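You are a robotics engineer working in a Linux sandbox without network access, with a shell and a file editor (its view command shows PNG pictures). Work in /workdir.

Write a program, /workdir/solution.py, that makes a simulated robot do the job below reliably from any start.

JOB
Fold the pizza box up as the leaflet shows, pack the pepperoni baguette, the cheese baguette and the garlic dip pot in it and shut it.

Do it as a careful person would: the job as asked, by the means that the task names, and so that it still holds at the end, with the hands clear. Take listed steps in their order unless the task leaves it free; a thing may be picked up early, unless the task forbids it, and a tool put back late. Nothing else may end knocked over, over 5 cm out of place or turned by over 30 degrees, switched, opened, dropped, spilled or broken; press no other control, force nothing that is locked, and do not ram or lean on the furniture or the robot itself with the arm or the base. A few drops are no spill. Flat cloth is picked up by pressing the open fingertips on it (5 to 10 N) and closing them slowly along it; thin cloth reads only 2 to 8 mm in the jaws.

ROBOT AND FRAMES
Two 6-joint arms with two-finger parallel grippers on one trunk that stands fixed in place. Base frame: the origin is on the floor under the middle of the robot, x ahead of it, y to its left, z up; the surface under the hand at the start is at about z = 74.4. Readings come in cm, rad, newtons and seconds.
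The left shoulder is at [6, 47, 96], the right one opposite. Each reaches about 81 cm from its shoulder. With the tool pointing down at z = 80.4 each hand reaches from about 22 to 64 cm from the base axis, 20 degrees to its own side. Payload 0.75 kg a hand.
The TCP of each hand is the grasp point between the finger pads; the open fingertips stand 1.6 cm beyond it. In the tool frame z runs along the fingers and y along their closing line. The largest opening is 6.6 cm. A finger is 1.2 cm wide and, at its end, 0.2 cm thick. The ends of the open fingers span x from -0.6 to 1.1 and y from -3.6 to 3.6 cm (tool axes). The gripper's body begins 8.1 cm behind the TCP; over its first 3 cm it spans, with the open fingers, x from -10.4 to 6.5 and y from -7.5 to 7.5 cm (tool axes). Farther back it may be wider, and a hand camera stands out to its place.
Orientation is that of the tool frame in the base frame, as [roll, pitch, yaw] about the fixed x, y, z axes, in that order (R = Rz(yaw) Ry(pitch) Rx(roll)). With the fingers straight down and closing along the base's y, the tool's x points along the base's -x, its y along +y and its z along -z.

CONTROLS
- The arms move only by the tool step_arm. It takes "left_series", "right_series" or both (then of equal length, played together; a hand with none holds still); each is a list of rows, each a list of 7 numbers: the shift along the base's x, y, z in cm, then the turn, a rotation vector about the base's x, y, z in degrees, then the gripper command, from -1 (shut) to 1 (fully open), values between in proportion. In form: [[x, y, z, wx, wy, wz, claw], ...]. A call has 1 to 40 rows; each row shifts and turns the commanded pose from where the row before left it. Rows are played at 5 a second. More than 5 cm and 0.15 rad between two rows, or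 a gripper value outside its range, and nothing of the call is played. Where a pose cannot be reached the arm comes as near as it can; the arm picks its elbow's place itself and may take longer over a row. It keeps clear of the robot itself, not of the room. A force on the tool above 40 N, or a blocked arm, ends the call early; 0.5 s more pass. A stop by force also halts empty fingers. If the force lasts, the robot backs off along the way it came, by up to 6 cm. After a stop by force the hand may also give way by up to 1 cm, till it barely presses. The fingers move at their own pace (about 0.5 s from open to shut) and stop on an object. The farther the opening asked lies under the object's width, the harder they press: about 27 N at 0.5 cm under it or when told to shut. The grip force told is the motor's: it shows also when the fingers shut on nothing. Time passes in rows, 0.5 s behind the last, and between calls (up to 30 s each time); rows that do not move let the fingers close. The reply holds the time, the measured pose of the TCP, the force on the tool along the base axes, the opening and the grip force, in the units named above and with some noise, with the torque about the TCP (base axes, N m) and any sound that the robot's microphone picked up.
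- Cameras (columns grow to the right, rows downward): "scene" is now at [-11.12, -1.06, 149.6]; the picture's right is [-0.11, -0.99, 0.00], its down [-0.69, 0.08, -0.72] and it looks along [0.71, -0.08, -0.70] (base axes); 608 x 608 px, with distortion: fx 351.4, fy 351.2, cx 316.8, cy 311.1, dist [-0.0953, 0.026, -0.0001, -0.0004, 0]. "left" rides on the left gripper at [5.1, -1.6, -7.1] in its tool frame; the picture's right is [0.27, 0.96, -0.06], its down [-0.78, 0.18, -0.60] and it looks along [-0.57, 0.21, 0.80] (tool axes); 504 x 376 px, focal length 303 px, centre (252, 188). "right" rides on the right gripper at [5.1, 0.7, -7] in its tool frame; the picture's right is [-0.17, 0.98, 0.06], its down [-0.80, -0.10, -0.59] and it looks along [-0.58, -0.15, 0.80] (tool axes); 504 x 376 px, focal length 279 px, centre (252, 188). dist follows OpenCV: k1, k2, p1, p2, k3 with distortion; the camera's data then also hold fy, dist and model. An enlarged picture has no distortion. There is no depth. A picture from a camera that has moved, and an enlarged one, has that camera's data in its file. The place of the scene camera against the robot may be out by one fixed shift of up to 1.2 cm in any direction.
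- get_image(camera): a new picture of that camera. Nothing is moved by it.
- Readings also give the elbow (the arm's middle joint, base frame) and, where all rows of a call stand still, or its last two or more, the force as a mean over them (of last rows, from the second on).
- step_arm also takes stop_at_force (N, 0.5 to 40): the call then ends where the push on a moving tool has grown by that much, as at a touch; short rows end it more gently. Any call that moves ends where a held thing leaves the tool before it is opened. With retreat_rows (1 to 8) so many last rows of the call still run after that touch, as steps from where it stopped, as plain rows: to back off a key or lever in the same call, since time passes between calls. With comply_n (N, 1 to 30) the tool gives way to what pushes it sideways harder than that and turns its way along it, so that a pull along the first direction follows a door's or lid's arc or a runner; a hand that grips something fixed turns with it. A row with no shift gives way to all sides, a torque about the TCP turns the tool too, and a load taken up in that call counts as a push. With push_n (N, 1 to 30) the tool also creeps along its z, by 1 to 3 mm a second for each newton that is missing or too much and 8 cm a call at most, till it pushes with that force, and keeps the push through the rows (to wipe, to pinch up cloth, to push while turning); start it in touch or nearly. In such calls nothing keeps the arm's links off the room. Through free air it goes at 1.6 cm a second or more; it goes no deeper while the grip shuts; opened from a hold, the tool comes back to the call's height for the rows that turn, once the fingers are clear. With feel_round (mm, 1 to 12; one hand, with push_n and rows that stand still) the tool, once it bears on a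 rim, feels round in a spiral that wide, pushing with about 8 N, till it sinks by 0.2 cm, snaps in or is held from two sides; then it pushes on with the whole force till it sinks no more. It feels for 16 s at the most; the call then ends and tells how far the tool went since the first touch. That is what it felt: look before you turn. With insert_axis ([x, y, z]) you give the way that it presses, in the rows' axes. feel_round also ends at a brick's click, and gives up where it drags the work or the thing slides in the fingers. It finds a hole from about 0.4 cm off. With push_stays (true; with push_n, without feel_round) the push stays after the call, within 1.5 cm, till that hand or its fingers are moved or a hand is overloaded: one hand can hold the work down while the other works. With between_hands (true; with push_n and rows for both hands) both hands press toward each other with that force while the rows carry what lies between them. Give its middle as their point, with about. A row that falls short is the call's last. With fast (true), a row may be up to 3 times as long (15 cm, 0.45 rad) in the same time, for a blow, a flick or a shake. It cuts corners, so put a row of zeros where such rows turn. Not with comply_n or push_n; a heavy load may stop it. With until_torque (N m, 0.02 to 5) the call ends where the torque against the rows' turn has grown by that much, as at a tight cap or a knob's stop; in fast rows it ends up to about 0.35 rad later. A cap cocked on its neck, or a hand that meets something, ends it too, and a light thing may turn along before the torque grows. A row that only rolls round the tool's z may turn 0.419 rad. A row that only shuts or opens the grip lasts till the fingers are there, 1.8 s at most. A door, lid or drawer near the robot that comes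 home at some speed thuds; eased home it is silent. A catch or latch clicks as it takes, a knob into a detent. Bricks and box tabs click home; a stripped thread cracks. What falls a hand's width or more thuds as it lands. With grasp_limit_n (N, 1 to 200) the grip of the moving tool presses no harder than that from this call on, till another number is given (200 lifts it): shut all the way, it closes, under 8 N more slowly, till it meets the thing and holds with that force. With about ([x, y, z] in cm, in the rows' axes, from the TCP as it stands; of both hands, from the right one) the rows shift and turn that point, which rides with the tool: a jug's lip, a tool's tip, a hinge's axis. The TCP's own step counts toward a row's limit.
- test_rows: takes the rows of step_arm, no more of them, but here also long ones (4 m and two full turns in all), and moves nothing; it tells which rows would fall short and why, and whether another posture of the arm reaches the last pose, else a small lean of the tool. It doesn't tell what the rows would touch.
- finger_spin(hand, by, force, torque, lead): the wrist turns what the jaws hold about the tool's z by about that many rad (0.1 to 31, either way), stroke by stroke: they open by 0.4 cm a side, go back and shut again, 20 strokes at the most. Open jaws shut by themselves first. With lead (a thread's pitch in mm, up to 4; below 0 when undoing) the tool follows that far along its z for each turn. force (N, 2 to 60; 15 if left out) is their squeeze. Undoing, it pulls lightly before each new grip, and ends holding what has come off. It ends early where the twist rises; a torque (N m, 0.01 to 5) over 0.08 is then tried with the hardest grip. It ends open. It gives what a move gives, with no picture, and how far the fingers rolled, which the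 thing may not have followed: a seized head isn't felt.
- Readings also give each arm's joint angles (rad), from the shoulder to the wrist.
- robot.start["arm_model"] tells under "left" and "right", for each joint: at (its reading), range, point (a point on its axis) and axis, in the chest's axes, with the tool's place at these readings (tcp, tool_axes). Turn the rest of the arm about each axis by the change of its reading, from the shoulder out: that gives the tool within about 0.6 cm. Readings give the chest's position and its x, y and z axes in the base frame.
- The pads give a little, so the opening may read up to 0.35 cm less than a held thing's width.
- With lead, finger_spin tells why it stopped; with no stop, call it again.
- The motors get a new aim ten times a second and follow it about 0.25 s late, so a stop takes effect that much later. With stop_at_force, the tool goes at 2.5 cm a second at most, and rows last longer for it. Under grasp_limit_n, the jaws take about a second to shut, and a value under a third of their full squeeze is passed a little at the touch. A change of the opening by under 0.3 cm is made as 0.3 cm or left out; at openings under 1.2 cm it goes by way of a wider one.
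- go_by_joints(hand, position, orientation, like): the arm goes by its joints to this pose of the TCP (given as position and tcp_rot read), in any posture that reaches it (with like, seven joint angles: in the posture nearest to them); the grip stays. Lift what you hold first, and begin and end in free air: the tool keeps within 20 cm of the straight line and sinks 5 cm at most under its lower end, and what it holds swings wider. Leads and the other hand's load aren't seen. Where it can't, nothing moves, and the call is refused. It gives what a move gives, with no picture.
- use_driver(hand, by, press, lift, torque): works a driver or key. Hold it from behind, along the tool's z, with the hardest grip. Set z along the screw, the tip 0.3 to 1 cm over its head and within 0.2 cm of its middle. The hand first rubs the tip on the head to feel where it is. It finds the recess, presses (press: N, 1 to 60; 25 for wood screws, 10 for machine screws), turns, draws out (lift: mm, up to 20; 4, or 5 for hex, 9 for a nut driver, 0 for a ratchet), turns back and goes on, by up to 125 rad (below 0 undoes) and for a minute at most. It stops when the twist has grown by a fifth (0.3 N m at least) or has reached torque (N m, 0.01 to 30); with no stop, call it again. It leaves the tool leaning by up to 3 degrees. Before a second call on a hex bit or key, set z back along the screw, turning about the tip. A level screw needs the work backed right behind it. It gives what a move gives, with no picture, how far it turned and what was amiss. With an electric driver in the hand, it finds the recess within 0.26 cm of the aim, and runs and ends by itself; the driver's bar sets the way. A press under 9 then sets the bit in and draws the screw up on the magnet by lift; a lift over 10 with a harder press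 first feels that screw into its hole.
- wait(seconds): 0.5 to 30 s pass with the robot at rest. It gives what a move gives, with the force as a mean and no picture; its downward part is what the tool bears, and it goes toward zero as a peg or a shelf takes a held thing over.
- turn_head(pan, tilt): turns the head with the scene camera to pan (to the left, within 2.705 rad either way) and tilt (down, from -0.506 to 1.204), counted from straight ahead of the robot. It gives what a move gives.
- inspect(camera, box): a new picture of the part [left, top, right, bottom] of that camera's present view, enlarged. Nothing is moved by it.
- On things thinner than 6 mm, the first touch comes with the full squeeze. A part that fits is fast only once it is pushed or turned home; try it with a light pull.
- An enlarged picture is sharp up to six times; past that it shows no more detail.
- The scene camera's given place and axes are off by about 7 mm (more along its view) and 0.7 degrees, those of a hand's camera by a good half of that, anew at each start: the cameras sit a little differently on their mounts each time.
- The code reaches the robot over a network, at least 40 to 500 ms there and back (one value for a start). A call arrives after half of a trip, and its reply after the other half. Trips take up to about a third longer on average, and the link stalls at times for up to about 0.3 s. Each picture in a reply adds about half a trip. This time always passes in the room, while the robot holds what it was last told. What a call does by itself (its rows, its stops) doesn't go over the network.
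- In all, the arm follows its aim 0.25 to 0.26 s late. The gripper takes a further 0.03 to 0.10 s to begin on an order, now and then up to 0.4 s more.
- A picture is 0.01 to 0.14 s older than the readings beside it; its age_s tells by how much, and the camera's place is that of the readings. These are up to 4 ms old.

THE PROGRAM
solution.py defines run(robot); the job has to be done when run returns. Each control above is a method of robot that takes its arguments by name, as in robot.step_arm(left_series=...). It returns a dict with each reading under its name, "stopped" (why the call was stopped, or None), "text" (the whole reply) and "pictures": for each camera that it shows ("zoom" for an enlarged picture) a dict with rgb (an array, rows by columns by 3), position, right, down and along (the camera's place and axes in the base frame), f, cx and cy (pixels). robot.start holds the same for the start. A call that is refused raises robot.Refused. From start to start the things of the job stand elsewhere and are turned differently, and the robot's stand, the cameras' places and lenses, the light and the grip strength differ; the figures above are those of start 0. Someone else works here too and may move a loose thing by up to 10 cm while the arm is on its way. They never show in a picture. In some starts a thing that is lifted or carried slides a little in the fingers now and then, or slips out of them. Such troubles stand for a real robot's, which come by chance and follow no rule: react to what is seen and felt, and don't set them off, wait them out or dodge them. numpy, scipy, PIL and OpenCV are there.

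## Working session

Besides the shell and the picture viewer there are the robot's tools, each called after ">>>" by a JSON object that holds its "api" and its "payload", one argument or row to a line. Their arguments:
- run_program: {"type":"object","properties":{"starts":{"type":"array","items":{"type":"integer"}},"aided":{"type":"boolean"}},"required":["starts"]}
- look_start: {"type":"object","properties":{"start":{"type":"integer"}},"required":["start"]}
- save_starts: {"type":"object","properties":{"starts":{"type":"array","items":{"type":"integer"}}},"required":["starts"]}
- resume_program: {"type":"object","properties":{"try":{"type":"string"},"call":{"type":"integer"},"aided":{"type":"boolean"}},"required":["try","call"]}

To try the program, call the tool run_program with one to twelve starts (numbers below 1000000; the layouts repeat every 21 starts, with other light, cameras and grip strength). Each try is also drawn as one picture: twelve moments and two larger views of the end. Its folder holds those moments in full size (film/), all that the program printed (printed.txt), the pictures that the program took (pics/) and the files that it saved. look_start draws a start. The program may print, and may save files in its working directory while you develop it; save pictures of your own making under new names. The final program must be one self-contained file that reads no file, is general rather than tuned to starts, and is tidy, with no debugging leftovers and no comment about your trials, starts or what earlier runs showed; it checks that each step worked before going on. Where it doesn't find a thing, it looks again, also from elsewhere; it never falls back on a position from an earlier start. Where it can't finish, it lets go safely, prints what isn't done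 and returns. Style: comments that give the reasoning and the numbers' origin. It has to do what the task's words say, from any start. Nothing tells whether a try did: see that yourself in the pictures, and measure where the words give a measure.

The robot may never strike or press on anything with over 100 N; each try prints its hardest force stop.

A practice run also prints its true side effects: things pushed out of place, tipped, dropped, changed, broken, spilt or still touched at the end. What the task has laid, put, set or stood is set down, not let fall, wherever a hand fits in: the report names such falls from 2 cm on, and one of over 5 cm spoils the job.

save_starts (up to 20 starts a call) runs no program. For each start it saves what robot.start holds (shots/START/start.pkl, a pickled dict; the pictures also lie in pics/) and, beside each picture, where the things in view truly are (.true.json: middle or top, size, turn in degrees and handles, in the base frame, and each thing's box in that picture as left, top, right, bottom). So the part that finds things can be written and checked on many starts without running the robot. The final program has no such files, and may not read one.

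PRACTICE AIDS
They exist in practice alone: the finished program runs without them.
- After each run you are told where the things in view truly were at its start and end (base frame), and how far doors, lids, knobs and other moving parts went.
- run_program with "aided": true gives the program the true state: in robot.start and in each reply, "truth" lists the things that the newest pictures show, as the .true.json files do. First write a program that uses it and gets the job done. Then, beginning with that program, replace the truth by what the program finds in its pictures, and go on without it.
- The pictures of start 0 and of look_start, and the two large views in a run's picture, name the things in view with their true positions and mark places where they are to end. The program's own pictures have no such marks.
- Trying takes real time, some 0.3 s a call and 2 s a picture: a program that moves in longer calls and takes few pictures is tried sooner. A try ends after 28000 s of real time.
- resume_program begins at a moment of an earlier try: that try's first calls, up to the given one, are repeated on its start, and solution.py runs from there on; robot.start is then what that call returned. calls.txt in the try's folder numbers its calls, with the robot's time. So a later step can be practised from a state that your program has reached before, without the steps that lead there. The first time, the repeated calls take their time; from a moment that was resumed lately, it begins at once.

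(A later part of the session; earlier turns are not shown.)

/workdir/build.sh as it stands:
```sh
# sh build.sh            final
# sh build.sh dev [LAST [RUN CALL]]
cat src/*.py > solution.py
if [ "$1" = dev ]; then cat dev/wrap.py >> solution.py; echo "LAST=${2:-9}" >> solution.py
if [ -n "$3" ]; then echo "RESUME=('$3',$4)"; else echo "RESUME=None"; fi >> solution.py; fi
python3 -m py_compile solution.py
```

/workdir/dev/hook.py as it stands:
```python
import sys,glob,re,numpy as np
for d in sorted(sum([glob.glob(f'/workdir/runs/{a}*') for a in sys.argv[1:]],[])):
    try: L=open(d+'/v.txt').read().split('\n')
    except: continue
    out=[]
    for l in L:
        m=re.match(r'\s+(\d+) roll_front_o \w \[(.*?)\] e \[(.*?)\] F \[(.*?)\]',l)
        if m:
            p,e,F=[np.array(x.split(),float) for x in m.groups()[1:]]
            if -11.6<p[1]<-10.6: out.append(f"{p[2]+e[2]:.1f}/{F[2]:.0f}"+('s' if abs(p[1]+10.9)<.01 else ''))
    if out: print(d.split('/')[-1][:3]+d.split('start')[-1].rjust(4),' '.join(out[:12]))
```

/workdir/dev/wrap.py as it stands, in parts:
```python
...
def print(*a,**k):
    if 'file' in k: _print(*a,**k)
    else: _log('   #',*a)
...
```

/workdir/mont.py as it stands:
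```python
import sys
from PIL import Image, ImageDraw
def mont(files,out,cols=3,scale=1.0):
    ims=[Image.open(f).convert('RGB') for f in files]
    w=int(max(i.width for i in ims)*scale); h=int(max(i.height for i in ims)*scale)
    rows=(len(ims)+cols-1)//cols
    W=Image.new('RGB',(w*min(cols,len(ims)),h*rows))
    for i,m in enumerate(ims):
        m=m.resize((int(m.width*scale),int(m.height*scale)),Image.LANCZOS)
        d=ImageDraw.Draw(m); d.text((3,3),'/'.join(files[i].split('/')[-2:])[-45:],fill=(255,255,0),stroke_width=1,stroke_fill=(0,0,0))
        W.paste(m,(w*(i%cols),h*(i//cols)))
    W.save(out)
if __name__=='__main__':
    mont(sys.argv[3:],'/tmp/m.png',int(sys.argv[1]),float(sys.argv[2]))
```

```bash
cd /workdir && cat src/b_box.py; tail -75 src/f_pack.py
```

```text
# ------------------------------------------------------------------- the box

# The box frame lies on the table under the middle of the base: x runs away from
# the robot, y toward the lid. Where the lid lies to the right it is a mirrored
# frame, so the same moves serve with the hands' parts swapped.
NEAR, FAR = -1, 1
WHICH = {NEAR: "near", FAR: "far"}
# Measures (cm) of the blank, taken from enlarged pictures of it lying flat.
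CARD = 0.3
SIDE_X, WING_X, EAR_Y, WALL_Y, LID_Y, FLAP_Y = 10.17, 9.7, 10.33, 10.66, 15.45, 35.74
WALL, STRIP, LID, WING = 4.8, 0.69, 20.3, 4.0


def blank():
    """The panels: name -> (parent, a point of its crease, the way it extends, its outline)."""
    def whole(half):
        return half + [(-x, y) for x, y in half[::-1]]

    panels = {
        "base": (None, (0, 0), Y, whole([(SIDE_X, -WALL_Y), (SIDE_X, WALL_Y)])),
        "front wall": ("base", (0, -WALL_Y), -Y, whole([(10.25, -15.46), (10.25, -WALL_Y)])),
        "top strip": ("front wall", (0, -15.46), -Y, whole([(9.9, -16.15), (9.9, -15.46)])),
        "inner wall": ("top strip", (0, -16.15), -Y, whole(
            [(3.75, -20.65), (4.0, -20.95), (7.15, -20.95), (7.4, -20.65), (9.6, -20.65), (9.9, -16.15)])),
        "back wall": ("base", (0, WALL_Y), Y, whole([(10.25, WALL_Y), (10.25, LID_Y)])),
        "lid": ("back wall", (0, LID_Y), Y, whole([(9.85, LID_Y), (9.85, FLAP_Y)])),
        "flap": ("lid", (0, FLAP_Y), Y, whole([(9.3, FLAP_Y), (8.1, 39.75)])),
    }
    for s, which in WHICH.items():
        for name, parent, (x, y), outward, outline in (
                ("side", "base", (SIDE_X, 0), s * X,
                 [(SIDE_X, -EAR_Y), (14.97, -EAR_Y), (14.97, EAR_Y), (SIDE_X, EAR_Y)]),
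                ("front ear", f"{which} side", (0, -EAR_Y), -Y,
                 [(10.45, -16.25), (13.75, -16.25), (14.8, -14.25), (14.8, -EAR_Y), (10.45, -EAR_Y)]),
                ("back ear", f"{which} side", (0, EAR_Y), Y,
                 [(10.45, EAR_Y), (14.8, EAR_Y), (14.8, 13.8), (13.75, 15.8), (10.45, 15.8)]),
                ("wing", "lid", (WING_X, 0), s * X, [(WING_X, 15.95), (10.6, 16.2), (11.45, 16.8), (12.45, 18.05),
                                                     (13.7, 20.4), (13.7, 33.5), (WING_X, 35.1)])):
            panels[f"{which} {name}"] = parent, (s * x, y), outward, [(s * u, v) for u, v in outline[::s]]
    return panels


def rim_samples(spacing=0.5):
    """Points along all outlines of the flat blank: panel's number, place, outward direction, cut or creased."""
    samples = []
    for number, (name, (*_, outline)) in enumerate(PANELS.items()):
        creases = [panel[1:3] for other, panel in PANELS.items() if panel[0] and name in (other, panel[0])]
        corners = np.c_[outline, np.zeros(len(outline))]
        for a, b in zip(corners, np.roll(corners, -1, 0)):
            cut = all(abs((np.array([a, b]) - (*point, 0)) @ outward).max() > 0.2 for point, outward in creases)
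            count = int(np.linalg.norm(b - a) / spacing)
            samples += [(number, a + (i + 0.5) / count * (b - a), unit(np.cross(b - a, Z)), cut) for i in range(count)]
    return [np.array(column) for column in zip(*samples)]


PANELS = blank()
CREASES = list(PANELS)[1:]
RIM_PANEL, RIM_POINT, RIM_OUTWARD, RIM_CUT = rim_samples()


def rising(outward, degrees):
    """The way a panel extends once it is folded by this much; 90 more gives its inner face's normal."""
    return outward * np.cos(np.radians(degrees)) + Z * np.sin(np.radians(degrees))


def on_card(crease, outward, *links, off=0.0):
    """The point that is reached from a crease over (fold, length) links, `off` from the card on its outside."""
    point, total = np.array([*crease, CARD / 2]), 0
    for degrees, length in links:
        total += degrees
        point = point + length * rising(outward, total)
    return point - off * rising(outward, total + 90)


class Box:
    """Where the box lies and how far each crease is folded (degrees)."""

    def __init__(self, origin, yaw, lid_side, angles=None):
        self.origin, self.yaw, self.lid_side = np.asarray(origin, float), yaw, lid_side
        self.basis = turn(Z, yaw) @ np.diag([1.0, lid_side, 1.0])
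        self.angles = angles or dict.fromkeys(CREASES, 0.0)

    def moved(self, shift=(0, 0, 0), yaw=0.0, angles=()):
        return Box(self.origin + shift, self.yaw + yaw, self.lid_side, {**self.angles, **dict(angles)})

    def apart(self, other):
        """How far the card has to go, at most, to lie where another box lies."""
        ends = [(0, -21, 0), (0, 40, 0)]
        return np.linalg.norm(self.place(ends) - other.place(ends), axis=1).max()

    def place(self, points):
        return np.asarray(points, float) @ self.basis.T + self.origin

    def local(self, points):
        return (np.asarray(points, float) - self.origin) @ self.basis

    def frames(self):
        """For each panel, the matrix and shift that take a point of the flat blank to the room."""
        frames = {"base": (self.basis, self.origin + Z * CARD / 2)}
        for name in CREASES:
            parent, crease, (x, y, _), _ = PANELS[name]
            matrix, shift = frames[parent]
            folded = matrix @ turn((y, -x, 0), self.angles[name])
            frames[name] = folded, shift + (matrix - folded)[:, :2] @ crease
        return [np.array(column) for column in zip(*frames.values())]

    def rim(self):
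        """The rim samples in the room: place (in the middle of the card), outward direction, panel's normal."""
        matrix, shift = (part[RIM_PANEL] for part in self.frames())
        return (np.einsum("nij,nj->ni", matrix, RIM_POINT) + shift,
                np.einsum("nij,nj->ni", matrix, RIM_OUTWARD), matrix[:, :, 2])

    def corners(self):
        """For each panel, the corners of both its faces in the room."""
        return [np.array([(x, y, z * CARD / 2) for x, y in panel[3] for z in (-1, 1)]) @ matrix.T + shift
                for panel, matrix, shift in zip(PANELS.values(), *self.frames())]
    rig.choose(arm, lambda: [first, under, *swing, *over, *last])
    rig.approach(arm, first)
    rig.settle(arm, under)
    rig.expect({"back wall": 55, "lid": 25})
    follow(swing, 25)
    follow(over, 10)
    # Once the creases have eased, the packed box is heavy enough to stay without the holding hand.
    if held:
        rig.withdraw(rig.front, width=2.5, back=12, up=0)
    follow(last, 0.5)


def tuck_lid_in(rig, bend):
    """The front hand straddles the lid's ridge, bends the flap in behind the front wall and presses the lid home."""
    arm, backer, rest = rig.front, rig.rear, rig.fold("flap")

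    def astride(lid, flap):
        lower = on_card((0, WALL_Y), Y, (90, WALL), (lid, LID), (flap, 2.6), off=0.2)
        # The flap's crease pushes back with 1 N for 8 degrees.
        return between(lower, on_lid(90, lid, 17.8, off=0.25), push=max(flap - rest, 0) / 8 * Y)

    def backing(lean, yaw):
        return [Spot((0, y, 3.8), jaws_x(-lean, yaw), 5) for y in (14, 11.3)]

    first = astride(65, rest - 15)
    home = [between((0, y, 5.8), on_lid(90, lid, 17.5, off=0.25), push=-2 * Z)
            for lid, y in ((82, -9.7), (85, -10), (88, -10.3), (91, -10.4))]
    rig.choose(arm, lambda: [first, astride(74, bend), home[-1]])
    rig.approach(arm, first._replace(point=first.point + 3 * Z), height=16)
    rig.settle(arm, astride(67, rest - 15), 0.4)
    # The rear hand moves down to keep the back wall upright.
    rig.withdraw(backer, back=5, up=1)
    beside, against = backing(*rig.choose(backer, backing, (45, 50), (0,)))
    rig.approach(backer, beside, height=12)
    rig.settle(backer, against, 0.15)
    for folds in ((72, rest), (73, 90), (74, bend - 2), (77, bend), (79.5, bend)):
        rig.go(arm, astride(*folds), step=0.5, rows=3)
    for spot in home:
        if not rig.go(arm, spot, step=0.5, rows=3):
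            raise Retry("something keeps the lid from going down")
    rig.wait(30)
    rig.expect({"back wall": 88, "lid": 91, "flap": 89})
    rig.withdraw(arm, up=9)
    rig.withdraw(backer, back=5, up=3)


def close_lid(rig, bend=109):
    """Bent to 109 degrees, the flap's edge passes 1 cm behind the front wall."""
    raise_lid(rig)
    tuck_lid_in(rig, bend)


def shut(rig):
    for move in (close_lid, partial(close_lid, bend=118), partial(close_lid, bend=126)):
        rig.attempt(move, {"back wall": range(0, 91, 8), "lid": range(3, 92, 8)})
        # A flap that stands on the front wall keeps the lid 11 degrees open; else it springs open by 25 or more.
        if rig.fold("back wall") + rig.fold("lid") > 172:
            return
    raise Failed("the lid does not stay shut")


def run(robot):
    steps = [("setting up", set_up), ("folding the sides up", fold_sides), ("turning the ears in", fold_ears),
             ("rolling the front wall over", fold_front), ("folding the lid's wings and flap", fold_lid_edges),
             ("packing", pack), ("shutting the box", shut)]
    rig = Rig(robot)
    for number, (_, step) in enumerate(steps):
        try:
            step(rig)
        except (Failed, robot.Refused) as trouble:
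            with suppress(robot.Refused):
                rig.park()
            print(f"Stopped: {trouble}. Not done: {', '.join(name for name, _ in steps[number:])}.")
            return
    print("The box is folded, packed and shut.")
```

```bash
cd /workdir && cat > dev/probe.py <<'E'
import numpy as np
def run(robot):
    r=robot.start
    z=robot.inspect(camera="scene",box=[260,190,460,390])
    robot.get_image(camera="right")
    for k in ("stopped","right_position","right_tcp_rot","right_contact_force","right_grip_width","right_gripper_force","left_position","left_contact_force"): print(k,r.get(k),z.get(k) if k!="stopped" else "")
    for t in z.get("truth") or []:
        n=t["name"].replace("pizza box ","")
        if n in("pizza box","front wall","wall top","inner wall","left front ear","right front ear","left side","right side"): print(n,np.round(t.get("centre"),1),t.get("now"),t.get("yaw") if n=="pizza box" else "")
E
cp dev/probe.py solution.py; python3 dev/hook.py 078 083 082 072 070; grep -h "roll_front_o" runs/083_start216/v.txt | head -8
```

```text
070 105 4.1/-12 4.2/4s 3.9/5s 3.9/-9s 4.2/-5 3.9/3 4.3/7 3.6/12 2.0/8 1.8/5 1.5/2
070 108 4.2/-9 3.9/4s 3.9/2s 4.1/-2s 4.1/-8 4.2/3 4.2/6 3.4/13 2.3/8 1.7/0 1.6/0 1.6/7
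070 112 4.1/-9 4.1/4s 3.9/4s 4.0/-9s 4.1/-5 4.0/5 4.4/8 4.0/21 1.4/8
070 144 4.2/-10 4.0/5s 4.0/3s 4.1/2s 4.0/-5 4.2/4 4.2/7 3.5/15 1.9/7 1.8/6 1.6/4
070 145 4.1/-11 4.0/6s 3.9/5s 4.0/-9s 4.1/-5 4.3/4 4.5/9 4.4/25 4.0/33 0.8/4
070 146 4.1/-11 3.9/5s 3.9/4s 4.1/-11s 4.1/-7 4.2/4 4.3/8 4.2/28 3.6/30 0.8/7
072 108 4.2/-11 4.0/4s 4.0/0s 4.1/-9s 4.1/-6 4.0/5 4.4/8 4.1/25 1.9/4 1.8/-2 1.5/15 4.2/-7
072 117 4.2/-9 3.8/4s 3.8/-5s 4.1/-9s 4.2/-5 4.2/4 4.3/9 4.3/20 4.1/29 0.9/3
072 120 4.1/1 3.7/7s 3.9/-10s 4.1/-10s 4.0/2 4.4/4 4.4/10 4.1/21 1.3/8
072 127 4.0/-9 3.8/4s 4.0/-9s 4.2/-8s 4.2/-5 3.9/4 4.3/7 3.5/12 2.0/6 1.7/-4 1.7/-5
072 128 4.2/-8 3.9/4s 4.0/3s 4.1/2s 4.0/-6 4.0/4 4.2/6 3.5/13 2.2/7 1.7/1 1.6/5
072 132 4.2/-8 4.0/5s 4.0/-8s 4.1/6s 4.0/-5 4.0/5 4.3/9 3.9/19 1.5/8 1.5/0
078 206 4.3/-9 4.8/17s 4.8/23s 4.8/31s 4.6/28 5.3/0 4.6/12 4.5/12 4.6/33 4.6/3 4.6/15 4.6/2
078 210 4.2/-10 3.9/4s 3.9/-9s 4.1/2s 4.1/-5 4.1/4 4.3/7 3.5/13 1.9/6 1.8/0 1.6/-2
078 211 4.2/-10 4.0/4s 3.9/4s 4.0/2s 4.2/-5 4.1/5 4.5/8 4.1/20 3.2/18 1.2/7
083 206 3.8/6 3.6/4s 3.8/-7s 4.0/-10s 4.1/-6 4.0/5 4.3/8 4.3/25 4.1/32 0.9/4
083 213 3.8/-5 3.5/4s 3.8/-10s 4.1/-10s 4.1/-4 4.0/3 4.1/7 3.5/14 2.1/9 1.7/1 1.6/6
083 216 3.9/-3 3.2/4s 4.0/-10s 4.1/-5 4.2/5 4.3/8 4.0/20 2.2/6 1.8/-1 1.5/8
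083 219 3.6/5 3.6/-5s 3.9/-8s 3.9/-7s 4.1/-6 4.0/4 4.1/8 3.6/13 2.1/8 1.6/7 1.5/0
083 225 3.7/3 3.7/-2s 3.9/-7s 4.0/-8s 3.9/0 4.2/5 4.3/6 3.8/13 1.6/7 1.5/0
@545 t=1383 roll_front_over
     chose roll_front_over l [45, 0] 1 strain 0.0
      548 roll_front_o l [0 3 2] e [ 0.   0.3 -0.1] F [-5  8  6] w4.0 fw=16 top=59
      549 roll_front_o l [0.  3.  0.6] e [-0.1 -0.  -0.1] F [-2  4  9] w4.0
     chose roll_front_over r [] 1 strain 0.0
      552 roll_front_o r [  0 -22   6] e [ 0.2 -0.  -0.2] F [-7  0  3] w6.6
      553 roll_front_o r [  0.  -16.    1.3] e [-0.1 -0.1 -0.2] F [-6 -2  5] w6.6
      554 roll_front_o r [  0.  -14.6   0.4] e [ 0.1 -0.   0. ] F [-6 -2  5] w6.6
```

>>> {"api": "resume_program", "payload": {
  "try": "086_start306",
  "call": 494,
  "aided": true
}}

```text
start 306: the program ran to its end; ended at 1144 s after 2 calls; force stops 0; side effects: pizza box is still touched; pizza box front is still touched; picture: runs/087_start306/film.png
truly, at the start (base frame, cm): pizza box middle [47.2, -3.8, 74.8], turned 19.0 degrees; pepperoni baguette middle [67.8, -46.5, 75.9], turned -21.0 degrees; pizza box inside top [47.1, -3.7, 74.9], turned 19.0 degrees; cheese baguette middle [71.6, -35.5, 75.9], turned 156.0 degrees; garlic dip pot middle [38.3, 47.2, 75.9], turned -109.0 degrees; pizza box lid middle [38.7, 20.3, 74.8], turned to 0.0 degrees (shut 90.0, open 0.0); pizza box back wall middle [42.9, 8.5, 74.8], turned to -0.0 degrees (shut 90.0, open 0.0); pizza box left lid wing middle [27.7, 16.8, 74.8], turned to 0.0 degrees (shut 90.0, open 0.0); pizza box left back ear middle [31.0, 4.3, 74.8], turned to 0.0 degrees (shut 90.0, open 0.0); pizza box right lid wing middle [49.5, 24.5, 74.8], turned to 0.0 degrees (shut 90.0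, open 0.0); pizza box right back ear middle [54.7, 12.6, 74.8], turned to 0.0 degrees (shut 90.0, open 0.0); pizza box lid flap middle [34.7, 31.8, 74.8], turned to 0.0 degrees (shut 90.0, open 0.0); pizza box left side middle [35.3, -8.0, 74.8], turned to 0.0 degrees (shut 90.0, open 0.0); pizza box right side middle [59.1, 0.3, 74.8], turned to 0.0 degrees (shut 90.0, open 0.0); pizza box front wall middle [51.5, -16.2, 74.8], turned to -0.0 degrees (shut 90.0, open 0.0); pizza box left front ear middle [39.8, -20.5, 74.8], turned to -0.0 degrees (shut 90.0, open 0.0)
truly, at the end (base frame, cm): pizza box middle [41.2, -2.0, 74.8], turned 1.0 degrees; pizza box inside top [41.2, -1.8, 74.9], turned 1.0 degrees; cheese baguette middle [71.6, -35.5, 75.9], turned 156.0 degrees; garlic dip pot middle [38.3, 47.2, 75.9], turned -109.0 degrees; pizza box inner wall middle [41.3, -10.8, 81.3], turned to 1.4 degrees (shut 90.0, open 0.0); pizza box wall top middle [41.3, -13.0, 79.7], turned to 61.0 degrees (shut 90.0, open 0.0); pizza box front wall middle [41.3, -12.9, 77.2], turned to 82.6 degrees (shut 90.0, open 0.0); pizza box left front ear middle [33.7, -12.3, 77.5], turned to 91.2 degrees (shut 90.0, open 0.0); pizza box back wall middle [41.0, 11.1, 74.8], turned to 0.0 degrees (shut 90.0, open 0.0); pizza box right back ear middle [48.7, 8.3, 77.4], turned to 92.5 degrees (shut 90.0, open 0.0); pizza box left back ear middle [33.2, 8.2, 77.5], turned to 91.4 degrees (shut 90.0, open 0.0); pizza box right side middle [51.5, -1.8, 77.2], turned to 84.5 degrees (shut 90.0, open 0.0); pizza box left side middle [30.7, -2.1, 77.2], turned to 82.1 degrees (shut 90.0, open 0.0); pizza box lid middle [40.8, 23.7, 74.8], turned to -0.0 degrees (shut 90.0, open 0.0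); pizza box right lid wing middle [52.4, 24.1, 74.8], turned to 1.3 degrees (shut 90.0, open 0.0); pizza box left lid wing middle [29.2, 23.8, 74.8], turned to 1.1 degrees (shut 90.0, open 0.0)
truly, parts that move: pizza box lid turns from 90 (shut) to 0 (open) degrees: 0 at the start, -1.4 to 8 on the way, -0 at the end; pizza box back wall turns from 90 (shut) to 0 (open) degrees: -0 at the start, -2.7 to 12.5 on the way, 0 at the end; pizza box left lid wing turns from 90 (shut) to 0 (open) degrees: 0 at the start, 0 to 3.6 on the way, 1.1 at the end; pizza box left back ear turns from 90 (shut) to 0 (open) degrees: 0 at the start, -6 to 172 on the way, 91.4 at the end; pizza box right lid wing turns from 90 (shut) to 0 (open) degrees: 0 at the start, 0 to 1.4 on the way, 1.3 at the end; pizza box right back ear turns from 90 (shut) to 0 (open) degrees: 0 at the start, -14 to 172 on the way, 92.5 at the end; pizza box lid flap turns from 90 (shut) to 0 (open) degrees: 0 at the start, 0 to 0.1 on the way, 0 at the end; pizza box left side turns from 90 (shut) to 0 (open) degrees: 0 at the start, 0 to 137.4 on the way, 82.1 at the end
stopped None 
right_position [42.09, -12.11, 82.0] None
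right_tcp_rot [2.243, -0.007, -3.103] None
right_contact_force [-6.8, -10.4, 5.6] None
right_grip_width 6.59 None
right_gripper_force 0.0 None
left_position [41.06, 1.69, 76.76] None
left_contact_force [1.7, -1.5, 26.0] None
pizza box [41.2 -2.  74.8] None 1.0
inner wall [ 41.3 -10.8  81.3] 1.4 
wall top [ 41.3 -13.   79.7] 61.0 
front wall [ 41.3 -12.9  77.2] 82.5 
right front ear [ 48.8 -12.2  77.4] 90.5 
left front ear [ 33.7 -12.3  77.5] 91.2 
right side [51.5 -1.8 77.2] 84.5 
left side [30.7 -2.1 77.2] 82.1
```

>>> {"api": "resume_program", "payload": {
  "try": "086_start306",
  "call": 495,
  "aided": true
}}

```text
start 306: the program ran to its end; ended at 1145 s after 2 calls; force stops 0; side effects: pizza box is still touched; pizza box front is still touched; pizza box inner is still touched; picture: runs/088_start306/film.png
truly, at the start (base frame, cm): pizza box middle [47.2, -3.8, 74.8], turned 19.0 degrees; pepperoni baguette middle [67.8, -46.5, 75.9], turned -21.0 degrees; pizza box inside top [47.1, -3.7, 74.9], turned 19.0 degrees; cheese baguette middle [71.6, -35.5, 75.9], turned 156.0 degrees; garlic dip pot middle [38.3, 47.2, 75.9], turned -109.0 degrees; pizza box lid middle [38.7, 20.3, 74.8], turned to 0.0 degrees (shut 90.0, open 0.0); pizza box back wall middle [42.9, 8.5, 74.8], turned to -0.0 degrees (shut 90.0, open 0.0); pizza box left lid wing middle [27.7, 16.8, 74.8], turned to 0.0 degrees (shut 90.0, open 0.0); pizza box left back ear middle [31.0, 4.3, 74.8], turned to 0.0 degrees (shut 90.0, open 0.0); pizza box right lid wing middle [49.5, 24.5, 74.8], turned to 0.0 degrees (shut 90.0, open 0.0); pizza box right back ear middle [54.7, 12.6, 74.8], turned to 0.0 degrees (shut 90.0, open 0.0); pizza box lid flap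 middle [34.7, 31.8, 74.8], turned to 0.0 degrees (shut 90.0, open 0.0); pizza box left side middle [35.3, -8.0, 74.8], turned to 0.0 degrees (shut 90.0, open 0.0); pizza box right side middle [59.1, 0.3, 74.8], turned to 0.0 degrees (shut 90.0, open 0.0); pizza box front wall middle [51.5, -16.2, 74.8], turned to -0.0 degrees (shut 90.0, open 0.0); pizza box left front ear middle [39.8, -20.5, 74.8], turned to -0.0 degrees (shut 90.0, open 0.0)
truly, at the end (base frame, cm): pizza box middle [41.2, -2.0, 74.8], turned 1.0 degrees; pepperoni baguette middle [67.8, -46.5, 75.9], turned -21.0 degrees; pizza box inside top [41.2, -1.8, 74.9], turned 1.0 degrees; cheese baguette middle [71.6, -35.5, 75.9], turned 156.0 degrees; garlic dip pot middle [38.3, 47.2, 75.9], turned -109.0 degrees; pizza box inner wall middle [41.3, -13.8, 80.3], turned to 5.5 degrees (shut 90.0, open 0.0); pizza box wall top middle [41.3, -15.7, 78.5], turned to 85.3 degrees (shut 90.0, open 0.0); pizza box front wall middle [41.3, -14.3, 76.5], turned to 46.2 degrees (shut 90.0, open 0.0); pizza box right front ear middle [48.8, -12.1, 77.4], turned to 90.5 degrees (shut 90.0, open 0.0); pizza box left front ear middle [33.7, -12.3, 77.5], turned to 91.2 degrees (shut 90.0, open 0.0); pizza box back wall middle [41.0, 11.1, 74.8], turned to 0.0 degrees (shut 90.0, open 0.0); pizza box right back ear middle [48.7, 8.4, 77.4], turned to 92.5 degrees (shut 90.0, open 0.0); pizza box left back ear middle [33.2, 8.2, 77.5], turned to 91.4 degrees (shut 90.0, open 0.0); pizza box right side middle [51.5, -1.8, 77.2], turned to 84.5 degrees (shut 90.0, open 0.0); pizza box left side middle [30.7, -2.1, 77.2], turned to 82.1 degrees (shut 90.0, open 0.0); pizza box lid middle [40.8, 23.7, 74.8], turned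 to -0.0 degrees (shut 90.0, open 0.0)
truly, parts that move: pizza box lid turns from 90 (shut) to 0 (open) degrees: 0 at the start, 0 to 0 on the way, -0 at the end; pizza box back wall turns from 90 (shut) to 0 (open) degrees: -0 at the start, -0 to -0 on the way, 0 at the end; pizza box left lid wing turns from 90 (shut) to 0 (open) degrees: 0 at the start, 0 to 0 on the way, 0 at the end; pizza box left back ear turns from 90 (shut) to 0 (open) degrees: 0 at the start, 0 to 91.4 on the way, 91.4 at the end; pizza box right lid wing turns from 90 (shut) to 0 (open) degrees: 0 at the start, 0 to 0 on the way, 0 at the end; pizza box right back ear turns from 90 (shut) to 0 (open) degrees: 0 at the start, 0 to 92.5 on the way, 92.5 at the end; pizza box lid flap turns from 90 (shut) to 0 (open) degrees: 0 at the start, 0 to 0 on the way, 0 at the end; pizza box left side turns from 90 (shut) to 0 (open) degrees: 0 at the start, 0 to 82.1 on the way, 82.1 at the end
stopped None 
right_position [42.02, -14.0, 80.32] None
right_tcp_rot [2.281, -0.018, -3.096] None
right_contact_force [-0.8, -6.5, -0.2] None
right_grip_width 5.38 None
right_gripper_force 23.4 None
left_position [41.07, 1.7, 76.76] None
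left_contact_force [0.9, -0.7, 27.2] None
pizza box [41.2 -2.  74.8] None 1.0
inner wall [ 41.3 -13.7  80.4] 5.5 
wall top [ 41.3 -15.7  78.5] 85.0 
front wall [ 41.3 -14.3  76.5] 46.5 
right front ear [ 48.8 -12.1  77.4] 90.5 
left front ear [ 33.7 -12.3  77.5] 91.2 
right side [51.5 -1.8 77.2] 84.5 
left side [30.7 -2.1 77.2] 82.1
```

>>> {"api": "resume_program", "payload": {
  "try": "086_start306",
  "call": 496,
  "aided": true
}}

```text
start 306: the program ran to its end; ended at 1146 s after 2 calls; force stops 0; side effects: pizza box is still touched; pizza box front is still touched; pizza box inner is still touched; picture: runs/089_start306/film.png
truly, at the start (base frame, cm): pizza box middle [47.2, -3.8, 74.8], turned 19.0 degrees; pepperoni baguette middle [67.8, -46.5, 75.9], turned -21.0 degrees; pizza box inside top [47.1, -3.7, 74.9], turned 19.0 degrees; cheese baguette middle [71.6, -35.5, 75.9], turned 156.0 degrees; garlic dip pot middle [38.3, 47.2, 75.9], turned -109.0 degrees; pizza box lid middle [38.7, 20.3, 74.8], turned to 0.0 degrees (shut 90.0, open 0.0); pizza box back wall middle [42.9, 8.5, 74.8], turned to -0.0 degrees (shut 90.0, open 0.0); pizza box left lid wing middle [27.7, 16.8, 74.8], turned to 0.0 degrees (shut 90.0, open 0.0); pizza box left back ear middle [31.0, 4.3, 74.8], turned to 0.0 degrees (shut 90.0, open 0.0); pizza box right lid wing middle [49.5, 24.5, 74.8], turned to 0.0 degrees (shut 90.0, open 0.0); pizza box right back ear middle [54.7, 12.6, 74.8], turned to 0.0 degrees (shut 90.0, open 0.0); pizza box lid flap middle [34.7, 31.8, 74.8], turned to 0.0 degrees (shut 90.0, open 0.0); pizza box left side middle [35.3, -8.0, 74.8], turned to 0.0 degrees (shut 90.0, open 0.0); pizza box right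 side middle [59.1, 0.3, 74.8], turned to 0.0 degrees (shut 90.0, open 0.0); pizza box front wall middle [51.5, -16.2, 74.8], turned to -0.0 degrees (shut 90.0, open 0.0); pizza box left front ear middle [39.8, -20.5, 74.8], turned to -0.0 degrees (shut 90.0, open 0.0)
truly, at the end (base frame, cm): pizza box middle [41.2, -1.9, 74.8], turned 1.0 degrees; pepperoni baguette middle [67.8, -46.5, 75.9], turned -21.0 degrees; pizza box inside top [41.2, -1.8, 74.9], turned 1.0 degrees; cheese baguette middle [71.6, -35.5, 75.9], turned 156.0 degrees; garlic dip pot middle [38.3, 47.2, 75.9], turned -109.0 degrees; pizza box inner wall middle [41.3, -13.8, 80.3], turned to 5.5 degrees (shut 90.0, open 0.0); pizza box wall top middle [41.3, -15.7, 78.4], turned to 86.3 degrees (shut 90.0, open 0.0); pizza box front wall middle [41.3, -14.3, 76.5], turned to 45.3 degrees (shut 90.0, open 0.0); pizza box right front ear middle [48.8, -12.1, 77.4], turned to 90.5 degrees (shut 90.0, open 0.0); pizza box left front ear middle [33.7, -12.3, 77.5], turned to 91.2 degrees (shut 90.0, open 0.0); pizza box back wall middle [41.0, 11.1, 74.8], turned to 0.0 degrees (shut 90.0, open 0.0); pizza box right back ear middle [48.7, 8.4, 77.4], turned to 92.5 degrees (shut 90.0, open 0.0); pizza box left back ear middle [33.2, 8.2, 77.5], turned to 91.4 degrees (shut 90.0, open 0.0); pizza box right side middle [51.5, -1.8, 77.2], turned to 84.5 degrees (shut 90.0, open 0.0); pizza box left side middle [30.7, -2.1, 77.2], turned to 82.1 degrees (shut 90.0, open 0.0); pizza box lid middle [40.8, 23.7, 74.8], turned to -0.0 degrees (shut 90.0, open 0.0)
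truly, parts that move: pizza box lid turns from 90 (shut) to 0 (open) degrees: 0 at the start, 0 to 0 on the way, -0 at the end; pizza box back wall turns from 90 (shut) to 0 (open) degrees: -0 at the start, -0 to -0 on the way, 0 at the end; pizza box left lid wing turns from 90 (shut) to 0 (open) degrees: 0 at the start, 0 to 0 on the way, 0 at the end; pizza box left back ear turns from 90 (shut) to 0 (open) degrees: 0 at the start, 0 to 91.4 on the way, 91.4 at the end; pizza box right lid wing turns from 90 (shut) to 0 (open) degrees: 0 at the start, 0 to 0 on the way, 0 at the end; pizza box right back ear turns from 90 (shut) to 0 (open) degrees: 0 at the start, 0 to 92.5 on the way, 92.5 at the end; pizza box lid flap turns from 90 (shut) to 0 (open) degrees: 0 at the start, 0 to 0 on the way, 0 at the end; pizza box left side turns from 90 (shut) to 0 (open) degrees: 0 at the start, 0 to 82.1 on the way, 82.1 at the end
stopped None 
right_position [41.99, -14.07, 80.22] None
right_tcp_rot [2.285, -0.017, -3.096] None
right_contact_force [-3.0, -2.6, -0.6] None
right_grip_width 5.31 None
right_gripper_force 18.4 None
left_position [41.06, 1.69, 76.76] None
left_contact_force [1.5, -1.6, 27.4] None
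pizza box [41.2 -1.9 74.8] None 1.0
inner wall [ 41.3 -13.8  80.3] 5.5 
wall top [ 41.3 -15.7  78.4] 86.3 
front wall [ 41.3 -14.3  76.5] 45.3 
right front ear [ 48.8 -12.1  77.4] 90.5 
left front ear [ 33.7 -12.3  77.5] 91.2 
right side [51.5 -1.8 77.2] 84.5 
left side [30.7 -2.1 77.2] 82.1
```

```bash
cd /workdir && sh build.sh; for d in runs/083_start* runs/078_start21* runs/072_start*; do echo $d; grep -h "roll_front_o" $d/v.txt | grep -v chose | grep -B1 -A3 -m1 -- "-10.9 " | sed 's/  */ /g; s/roll_front_o //' | cut -c1-110; done
```

```text
runs/083_start206
 489 r [ 0. -11.4 3.4] e [0.1 0.5 0.4] F [-6 -9 6] w6.6 feL=96 fw=88
 490 r [ 0. -10.9 4. ] e [-0. -0.6 -0.4] F [2 0 4] w4.9 feL=95 fw=78 top=67
 491 r [ 0. -10.9 4. ] e [ 0. -0.2 -0.2] F [-1 -4 -7] w5.0 fw=84 top=60
 492 r [ 0. -10.9 4. ] e [ 0.1 -0.1 0. ] F [ 10 1 -10] w5.0 fw=86
 493 r [ 0. -11. 4.] e [ 0.1 -0. 0.1] F [ 1 -2 -6] w4.9 feL=99 top=68
runs/083_start213
 527 r [ 0. -11.4 3.4] e [0.3 0.1 0.4] F [ 0 -5 -5] w6.6 fw=83
 528 r [ 0. -10.9 4. ] e [-0.2 -0.5 -0.5] F [ 0 -1 4] w4.9 fw=79 top=68
 529 r [ 0. -10.9 4. ] e [ 0.1 -0.2 -0.2] F [ 2 -3 -10] w5.0 fw=84 top=61
 530 r [ 0. -10.9 4. ] e [ 0.3 -0.2 0.1] F [ 11 -1 -10] w5.0
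 531 r [ 0. -11. 4.] e [ 0.1 -0.1 0.1] F [ 0 -1 -4] w4.9 feL=95 feR=95 fw=88 top=64 in=6
runs/083_start216
 555 r [ 0. -11.4 3.4] e [0.3 0.1 0.5] F [-2 -5 -3] w6.6 fw=81
 556 r [ 0. -10.9 4. ] e [-0.4 -0.5 -0.8] F [0 0 4] w4.9 fw=77 top=72
 557 r [ 0. -10.9 4. ] e [ 0.1 -0.1 0. ] F [ 0 -3 -10] w4.9 fw=84 top=60
 558 r [ 0. -11. 4.] e [ 0.2 -0.1 0.1] F [ 1 -1 -5] w4.9 feR=95 top=68 in=4
 559 r [ 0. -11. 4.] e [0.1 0. 0.2] F [-4 -3 5] w4.9 sL=87 sR=86 feL=98 feR=101 fw=88 top=80 in=7
runs/083_start219
 362 r [ 0. -11.4 3.4] e [0.2 0.3 0.2] F [-8 -9 5] w6.6 fw=86
 363 r [ 0. -10.9 4. ] e [ 0.1 -0.6 -0.4] F [ 4 2 -5] w4.9 fw=78 top=67
 364 r [ 0. -10.9 4. ] e [ 0.1 -0.2 -0.1] F [-1 -3 -8] w5.0 fw=85 top=61
 365 r [ 0. -10.9 4. ] e [ 0.1 -0.1 -0.1] F [ 1 -4 -7] w5.0
 366 r [ 0. -11. 4.] e [0. 0.1 0.1] F [ 2 -1 -6] w4.9 feL=98 feR=98 fw=90 top=63 in=4
runs/083_start225
 473 r [ 0. -11.4 3.4] e [0.3 0.2 0.3] F [ -7 -10 3] w6.6 fw=81
 474 r [ 0. -10.9 4. ] e [ 0. -0.4 -0.3] F [ 6 1 -2] w4.9 top=64
 475 r [ 0. -10.9 4. ] e [ 0. -0.2 -0.1] F [-1 -2 -7] w5.0 fw=84 top=60
 476 r [ 0. -10.9 4. ] e [ 0.1 -0.1 0. ] F [-1 -3 -8] w5.0 fw=86
 477 r [ 0. -11. 4.] e [ 0.1 -0.1 -0.1] F [-2 -4 0] w4.9 feL=96 top=69 in=4
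runs/078_start210
 358 r [ 0. -11.5 4. ] e [0.1 0.2 0.2] F [ 1 -4 -10] w6.6 fw=83
 359 r [ 0. -10.9 4.1] e [ 0.2 -0.3 -0.2] F [-3 -3 4] w4.9 top=58
 360 r [ 0. -10.9 4.1] e [ 0. -0.4 -0.2] F [ 8 1 -9] w4.9
 361 r [ 0. -10.9 4.1] e [-0. -0. -0.] F [-6 -7 2] w5.0 feL=93 fw=87
 362 r [ 0. -11. 4.1] e [-0.2 0.1 0. ] F [ 1 -1 -5] w4.9 feL=97 feR=95 fw=89 top=65 in=4
runs/078_start211
 387 r [ 0. -11.5 4. ] e [0.1 0.2 0.2] F [ 1 -3 -10] w6.6 fw=80
 388 r [ 0. -10.9 4.1] e [ 0.1 -0.4 -0.1] F [ 1 -1 4] w4.9 top=61
 389 r [ 0. -10.9 4.1] e [ 0.1 -0.4 -0.2] F [-9 -5 4] w5.0
 390 r [ 0. -10.9 4.1] e [ 0.1 -0.1 -0.1] F [-5 -5 2] w5.0 fw=82 top=59
 391 r [ 0. -11. 4.1] e [-0.1 0.1 0.1] F [ 0 -2 -5] w4.9 feL=96 feR=95 fw=85 top=68 in=4
runs/072_start108
 488 r [ 0. -11.5 4. ] e [0.1 0.4 0.2] F [ 1 -5 -11] w6.6 fw=85
 489 r [ 0. -10.9 4.1] e [ 0.2 -0.7 -0.1] F [-9 -2 4] w5.0 fw=78
 490 r [ 0. -10.9 4.1] e [ 0.2 -0.4 -0.1] F [ 3 -4 0] w5.0 fw=82
 491 r [ 0. -10.9 4.1] e [ 0. -0.1 0. ] F [11 -1 -9] w5.0 feR=96 fw=88
 492 r [ 0. -11. 4.1] e [-0.1 0.1 -0. ] F [ 1 -1 -6] w5.0 feL=98 feR=102 fw=90 top=64 in=4
runs/072_start117
 485 r [ 0. -11.5 4. ] e [0.1 0.3 0.2] F [ 2 -4 -9] w6.6 fw=81
 486 r [ 0. -10.9 4.1] e [ 0.1 -0.6 -0.3] F [ 0 -1 4] w5.0 fw=76 top=65
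 487 r [ 0. -10.9 4.1] e [ 0.2 -0.4 -0.3] F [ 0 -4 -5] w5.0 fw=79 top=62
 488 r [ 0. -10.9 4.1] e [ 0.1 -0.1 0. ] F [ 1 -3 -9] w5.0 feL=94 fw=85 top=59
 489 r [ 0. -11. 4.1] e [0. 0.1 0.1] F [ 2 -1 -5] w5.0 feL=100 fw=87 top=66
runs/072_start120
 543 r [ 0. -11.5 4. ] e [-0.1 0.3 0.1] F [-4 -9 1] w6.6 fw=85
 544 r [ 0. -10.9 4.1] e [ 0.4 -0.4 -0.4] F [-6 -6 7] w5.0 fw=82 top=62
 545 r [ 0. -10.9 4.1] e [ 0.3 -0.4 -0.2] F [ 10 3 -10] w5.0
 546 r [ 0. -10.9 4.1] e [ 0.1 -0.1 -0. ] F [ 8 0 -10] w5.0 feL=98 fw=88
 547 r [ 0. -11. 4.1] e [-0.2 0. -0.1] F [-2 -6 2] w5.0 feL=100 feR=96 top=68
runs/072_start127
 382 r [ 0. -11.5 4. ] e [0.1 0.1 0. ] F [ 1 -3 -9] w6.6 fw=81
 383 r [ 0. -10.9 4.1] e [ 0. -0.5 -0.3] F [-8 -5 4] w4.9
 384 r [ 0. -10.9 4.1] e [ 0.3 -0.3 -0.1] F [ 2 -2 -9] w4.9 fw=84
 385 r [ 0. -10.9 4.1] e [ 0.2 -0.2 0.1] F [ 1 -3 -8] w4.9 fw=87
 386 r [ 0. -11. 4.1] e [0.1 0.1 0.1] F [ 0 -3 -5] w4.9 feL=96 feR=97 fw=89 top=62 in=5
runs/072_start128
 379 r [ 0. -11.5 4. ] e [0.1 0.3 0.2] F [ 0 -5 -8] w6.6 fw=85
 380 r [ 0. -10.9 4.1] e [ 0.1 -0.7 -0.2] F [ 2 -1 4] w4.9 fw=78 top=64
 381 r [ 0. -10.9 4.1] e [ 0.1 -0.3 -0.1] F [-6 -6 3] w5.0 fw=84
 382 r [ 0. -10.9 4.1] e [ 0.1 -0. 0. ] F [ 0 -3 2] w5.0 feR=95 fw=88
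 383 r [ 0. -11. 4.1] e [-0.1 0.1 -0.1] F [ 1 -2 -6] w4.9 feL=95 feR=98 fw=90 top=67 in=3
runs/072_start132
 403 r [ 0. -11.5 4. ] e [0.1 0.3 0.2] F [ 2 -2 -8] w6.6 fw=83
 404 r [ 0. -10.9 4.1] e [ 0.3 -0.6 -0.1] F [-5 -3 5] w5.0 fw=78
 405 r [ 0. -10.9 4.1] e [ 0.3 -0.5 -0.1] F [11 0 -8] w5.0
 406 r [ 0. -10.9 4.1] e [ 0.2 -0. 0. ] F [-5 -6 6] w5.0 feR=95 fw=86
 407 r [ 0. -11. 4.1] e [-0.3 0.3 -0.1] F [ 1 -2 -5] w4.9 sL=84 feL=100 feR=102 fw=91 top=63 in=4
```

```bash
cd /workdir && ls runs/087_start306/pics runs/088_start306/pics; python3 mont.py 2 0.9 $(ls runs/087_start306/pics/*.png | sort -V | tail -2) $(ls runs/088_start306/pics/*.png | sort -V | tail -2)
```

```text
runs/087_start306/pics:
549_zoom.json
549_zoom.png
550_right.json
550_right.png

runs/088_start306/pics:
551_zoom.json
551_zoom.png
552_right.json
552_right.png
```

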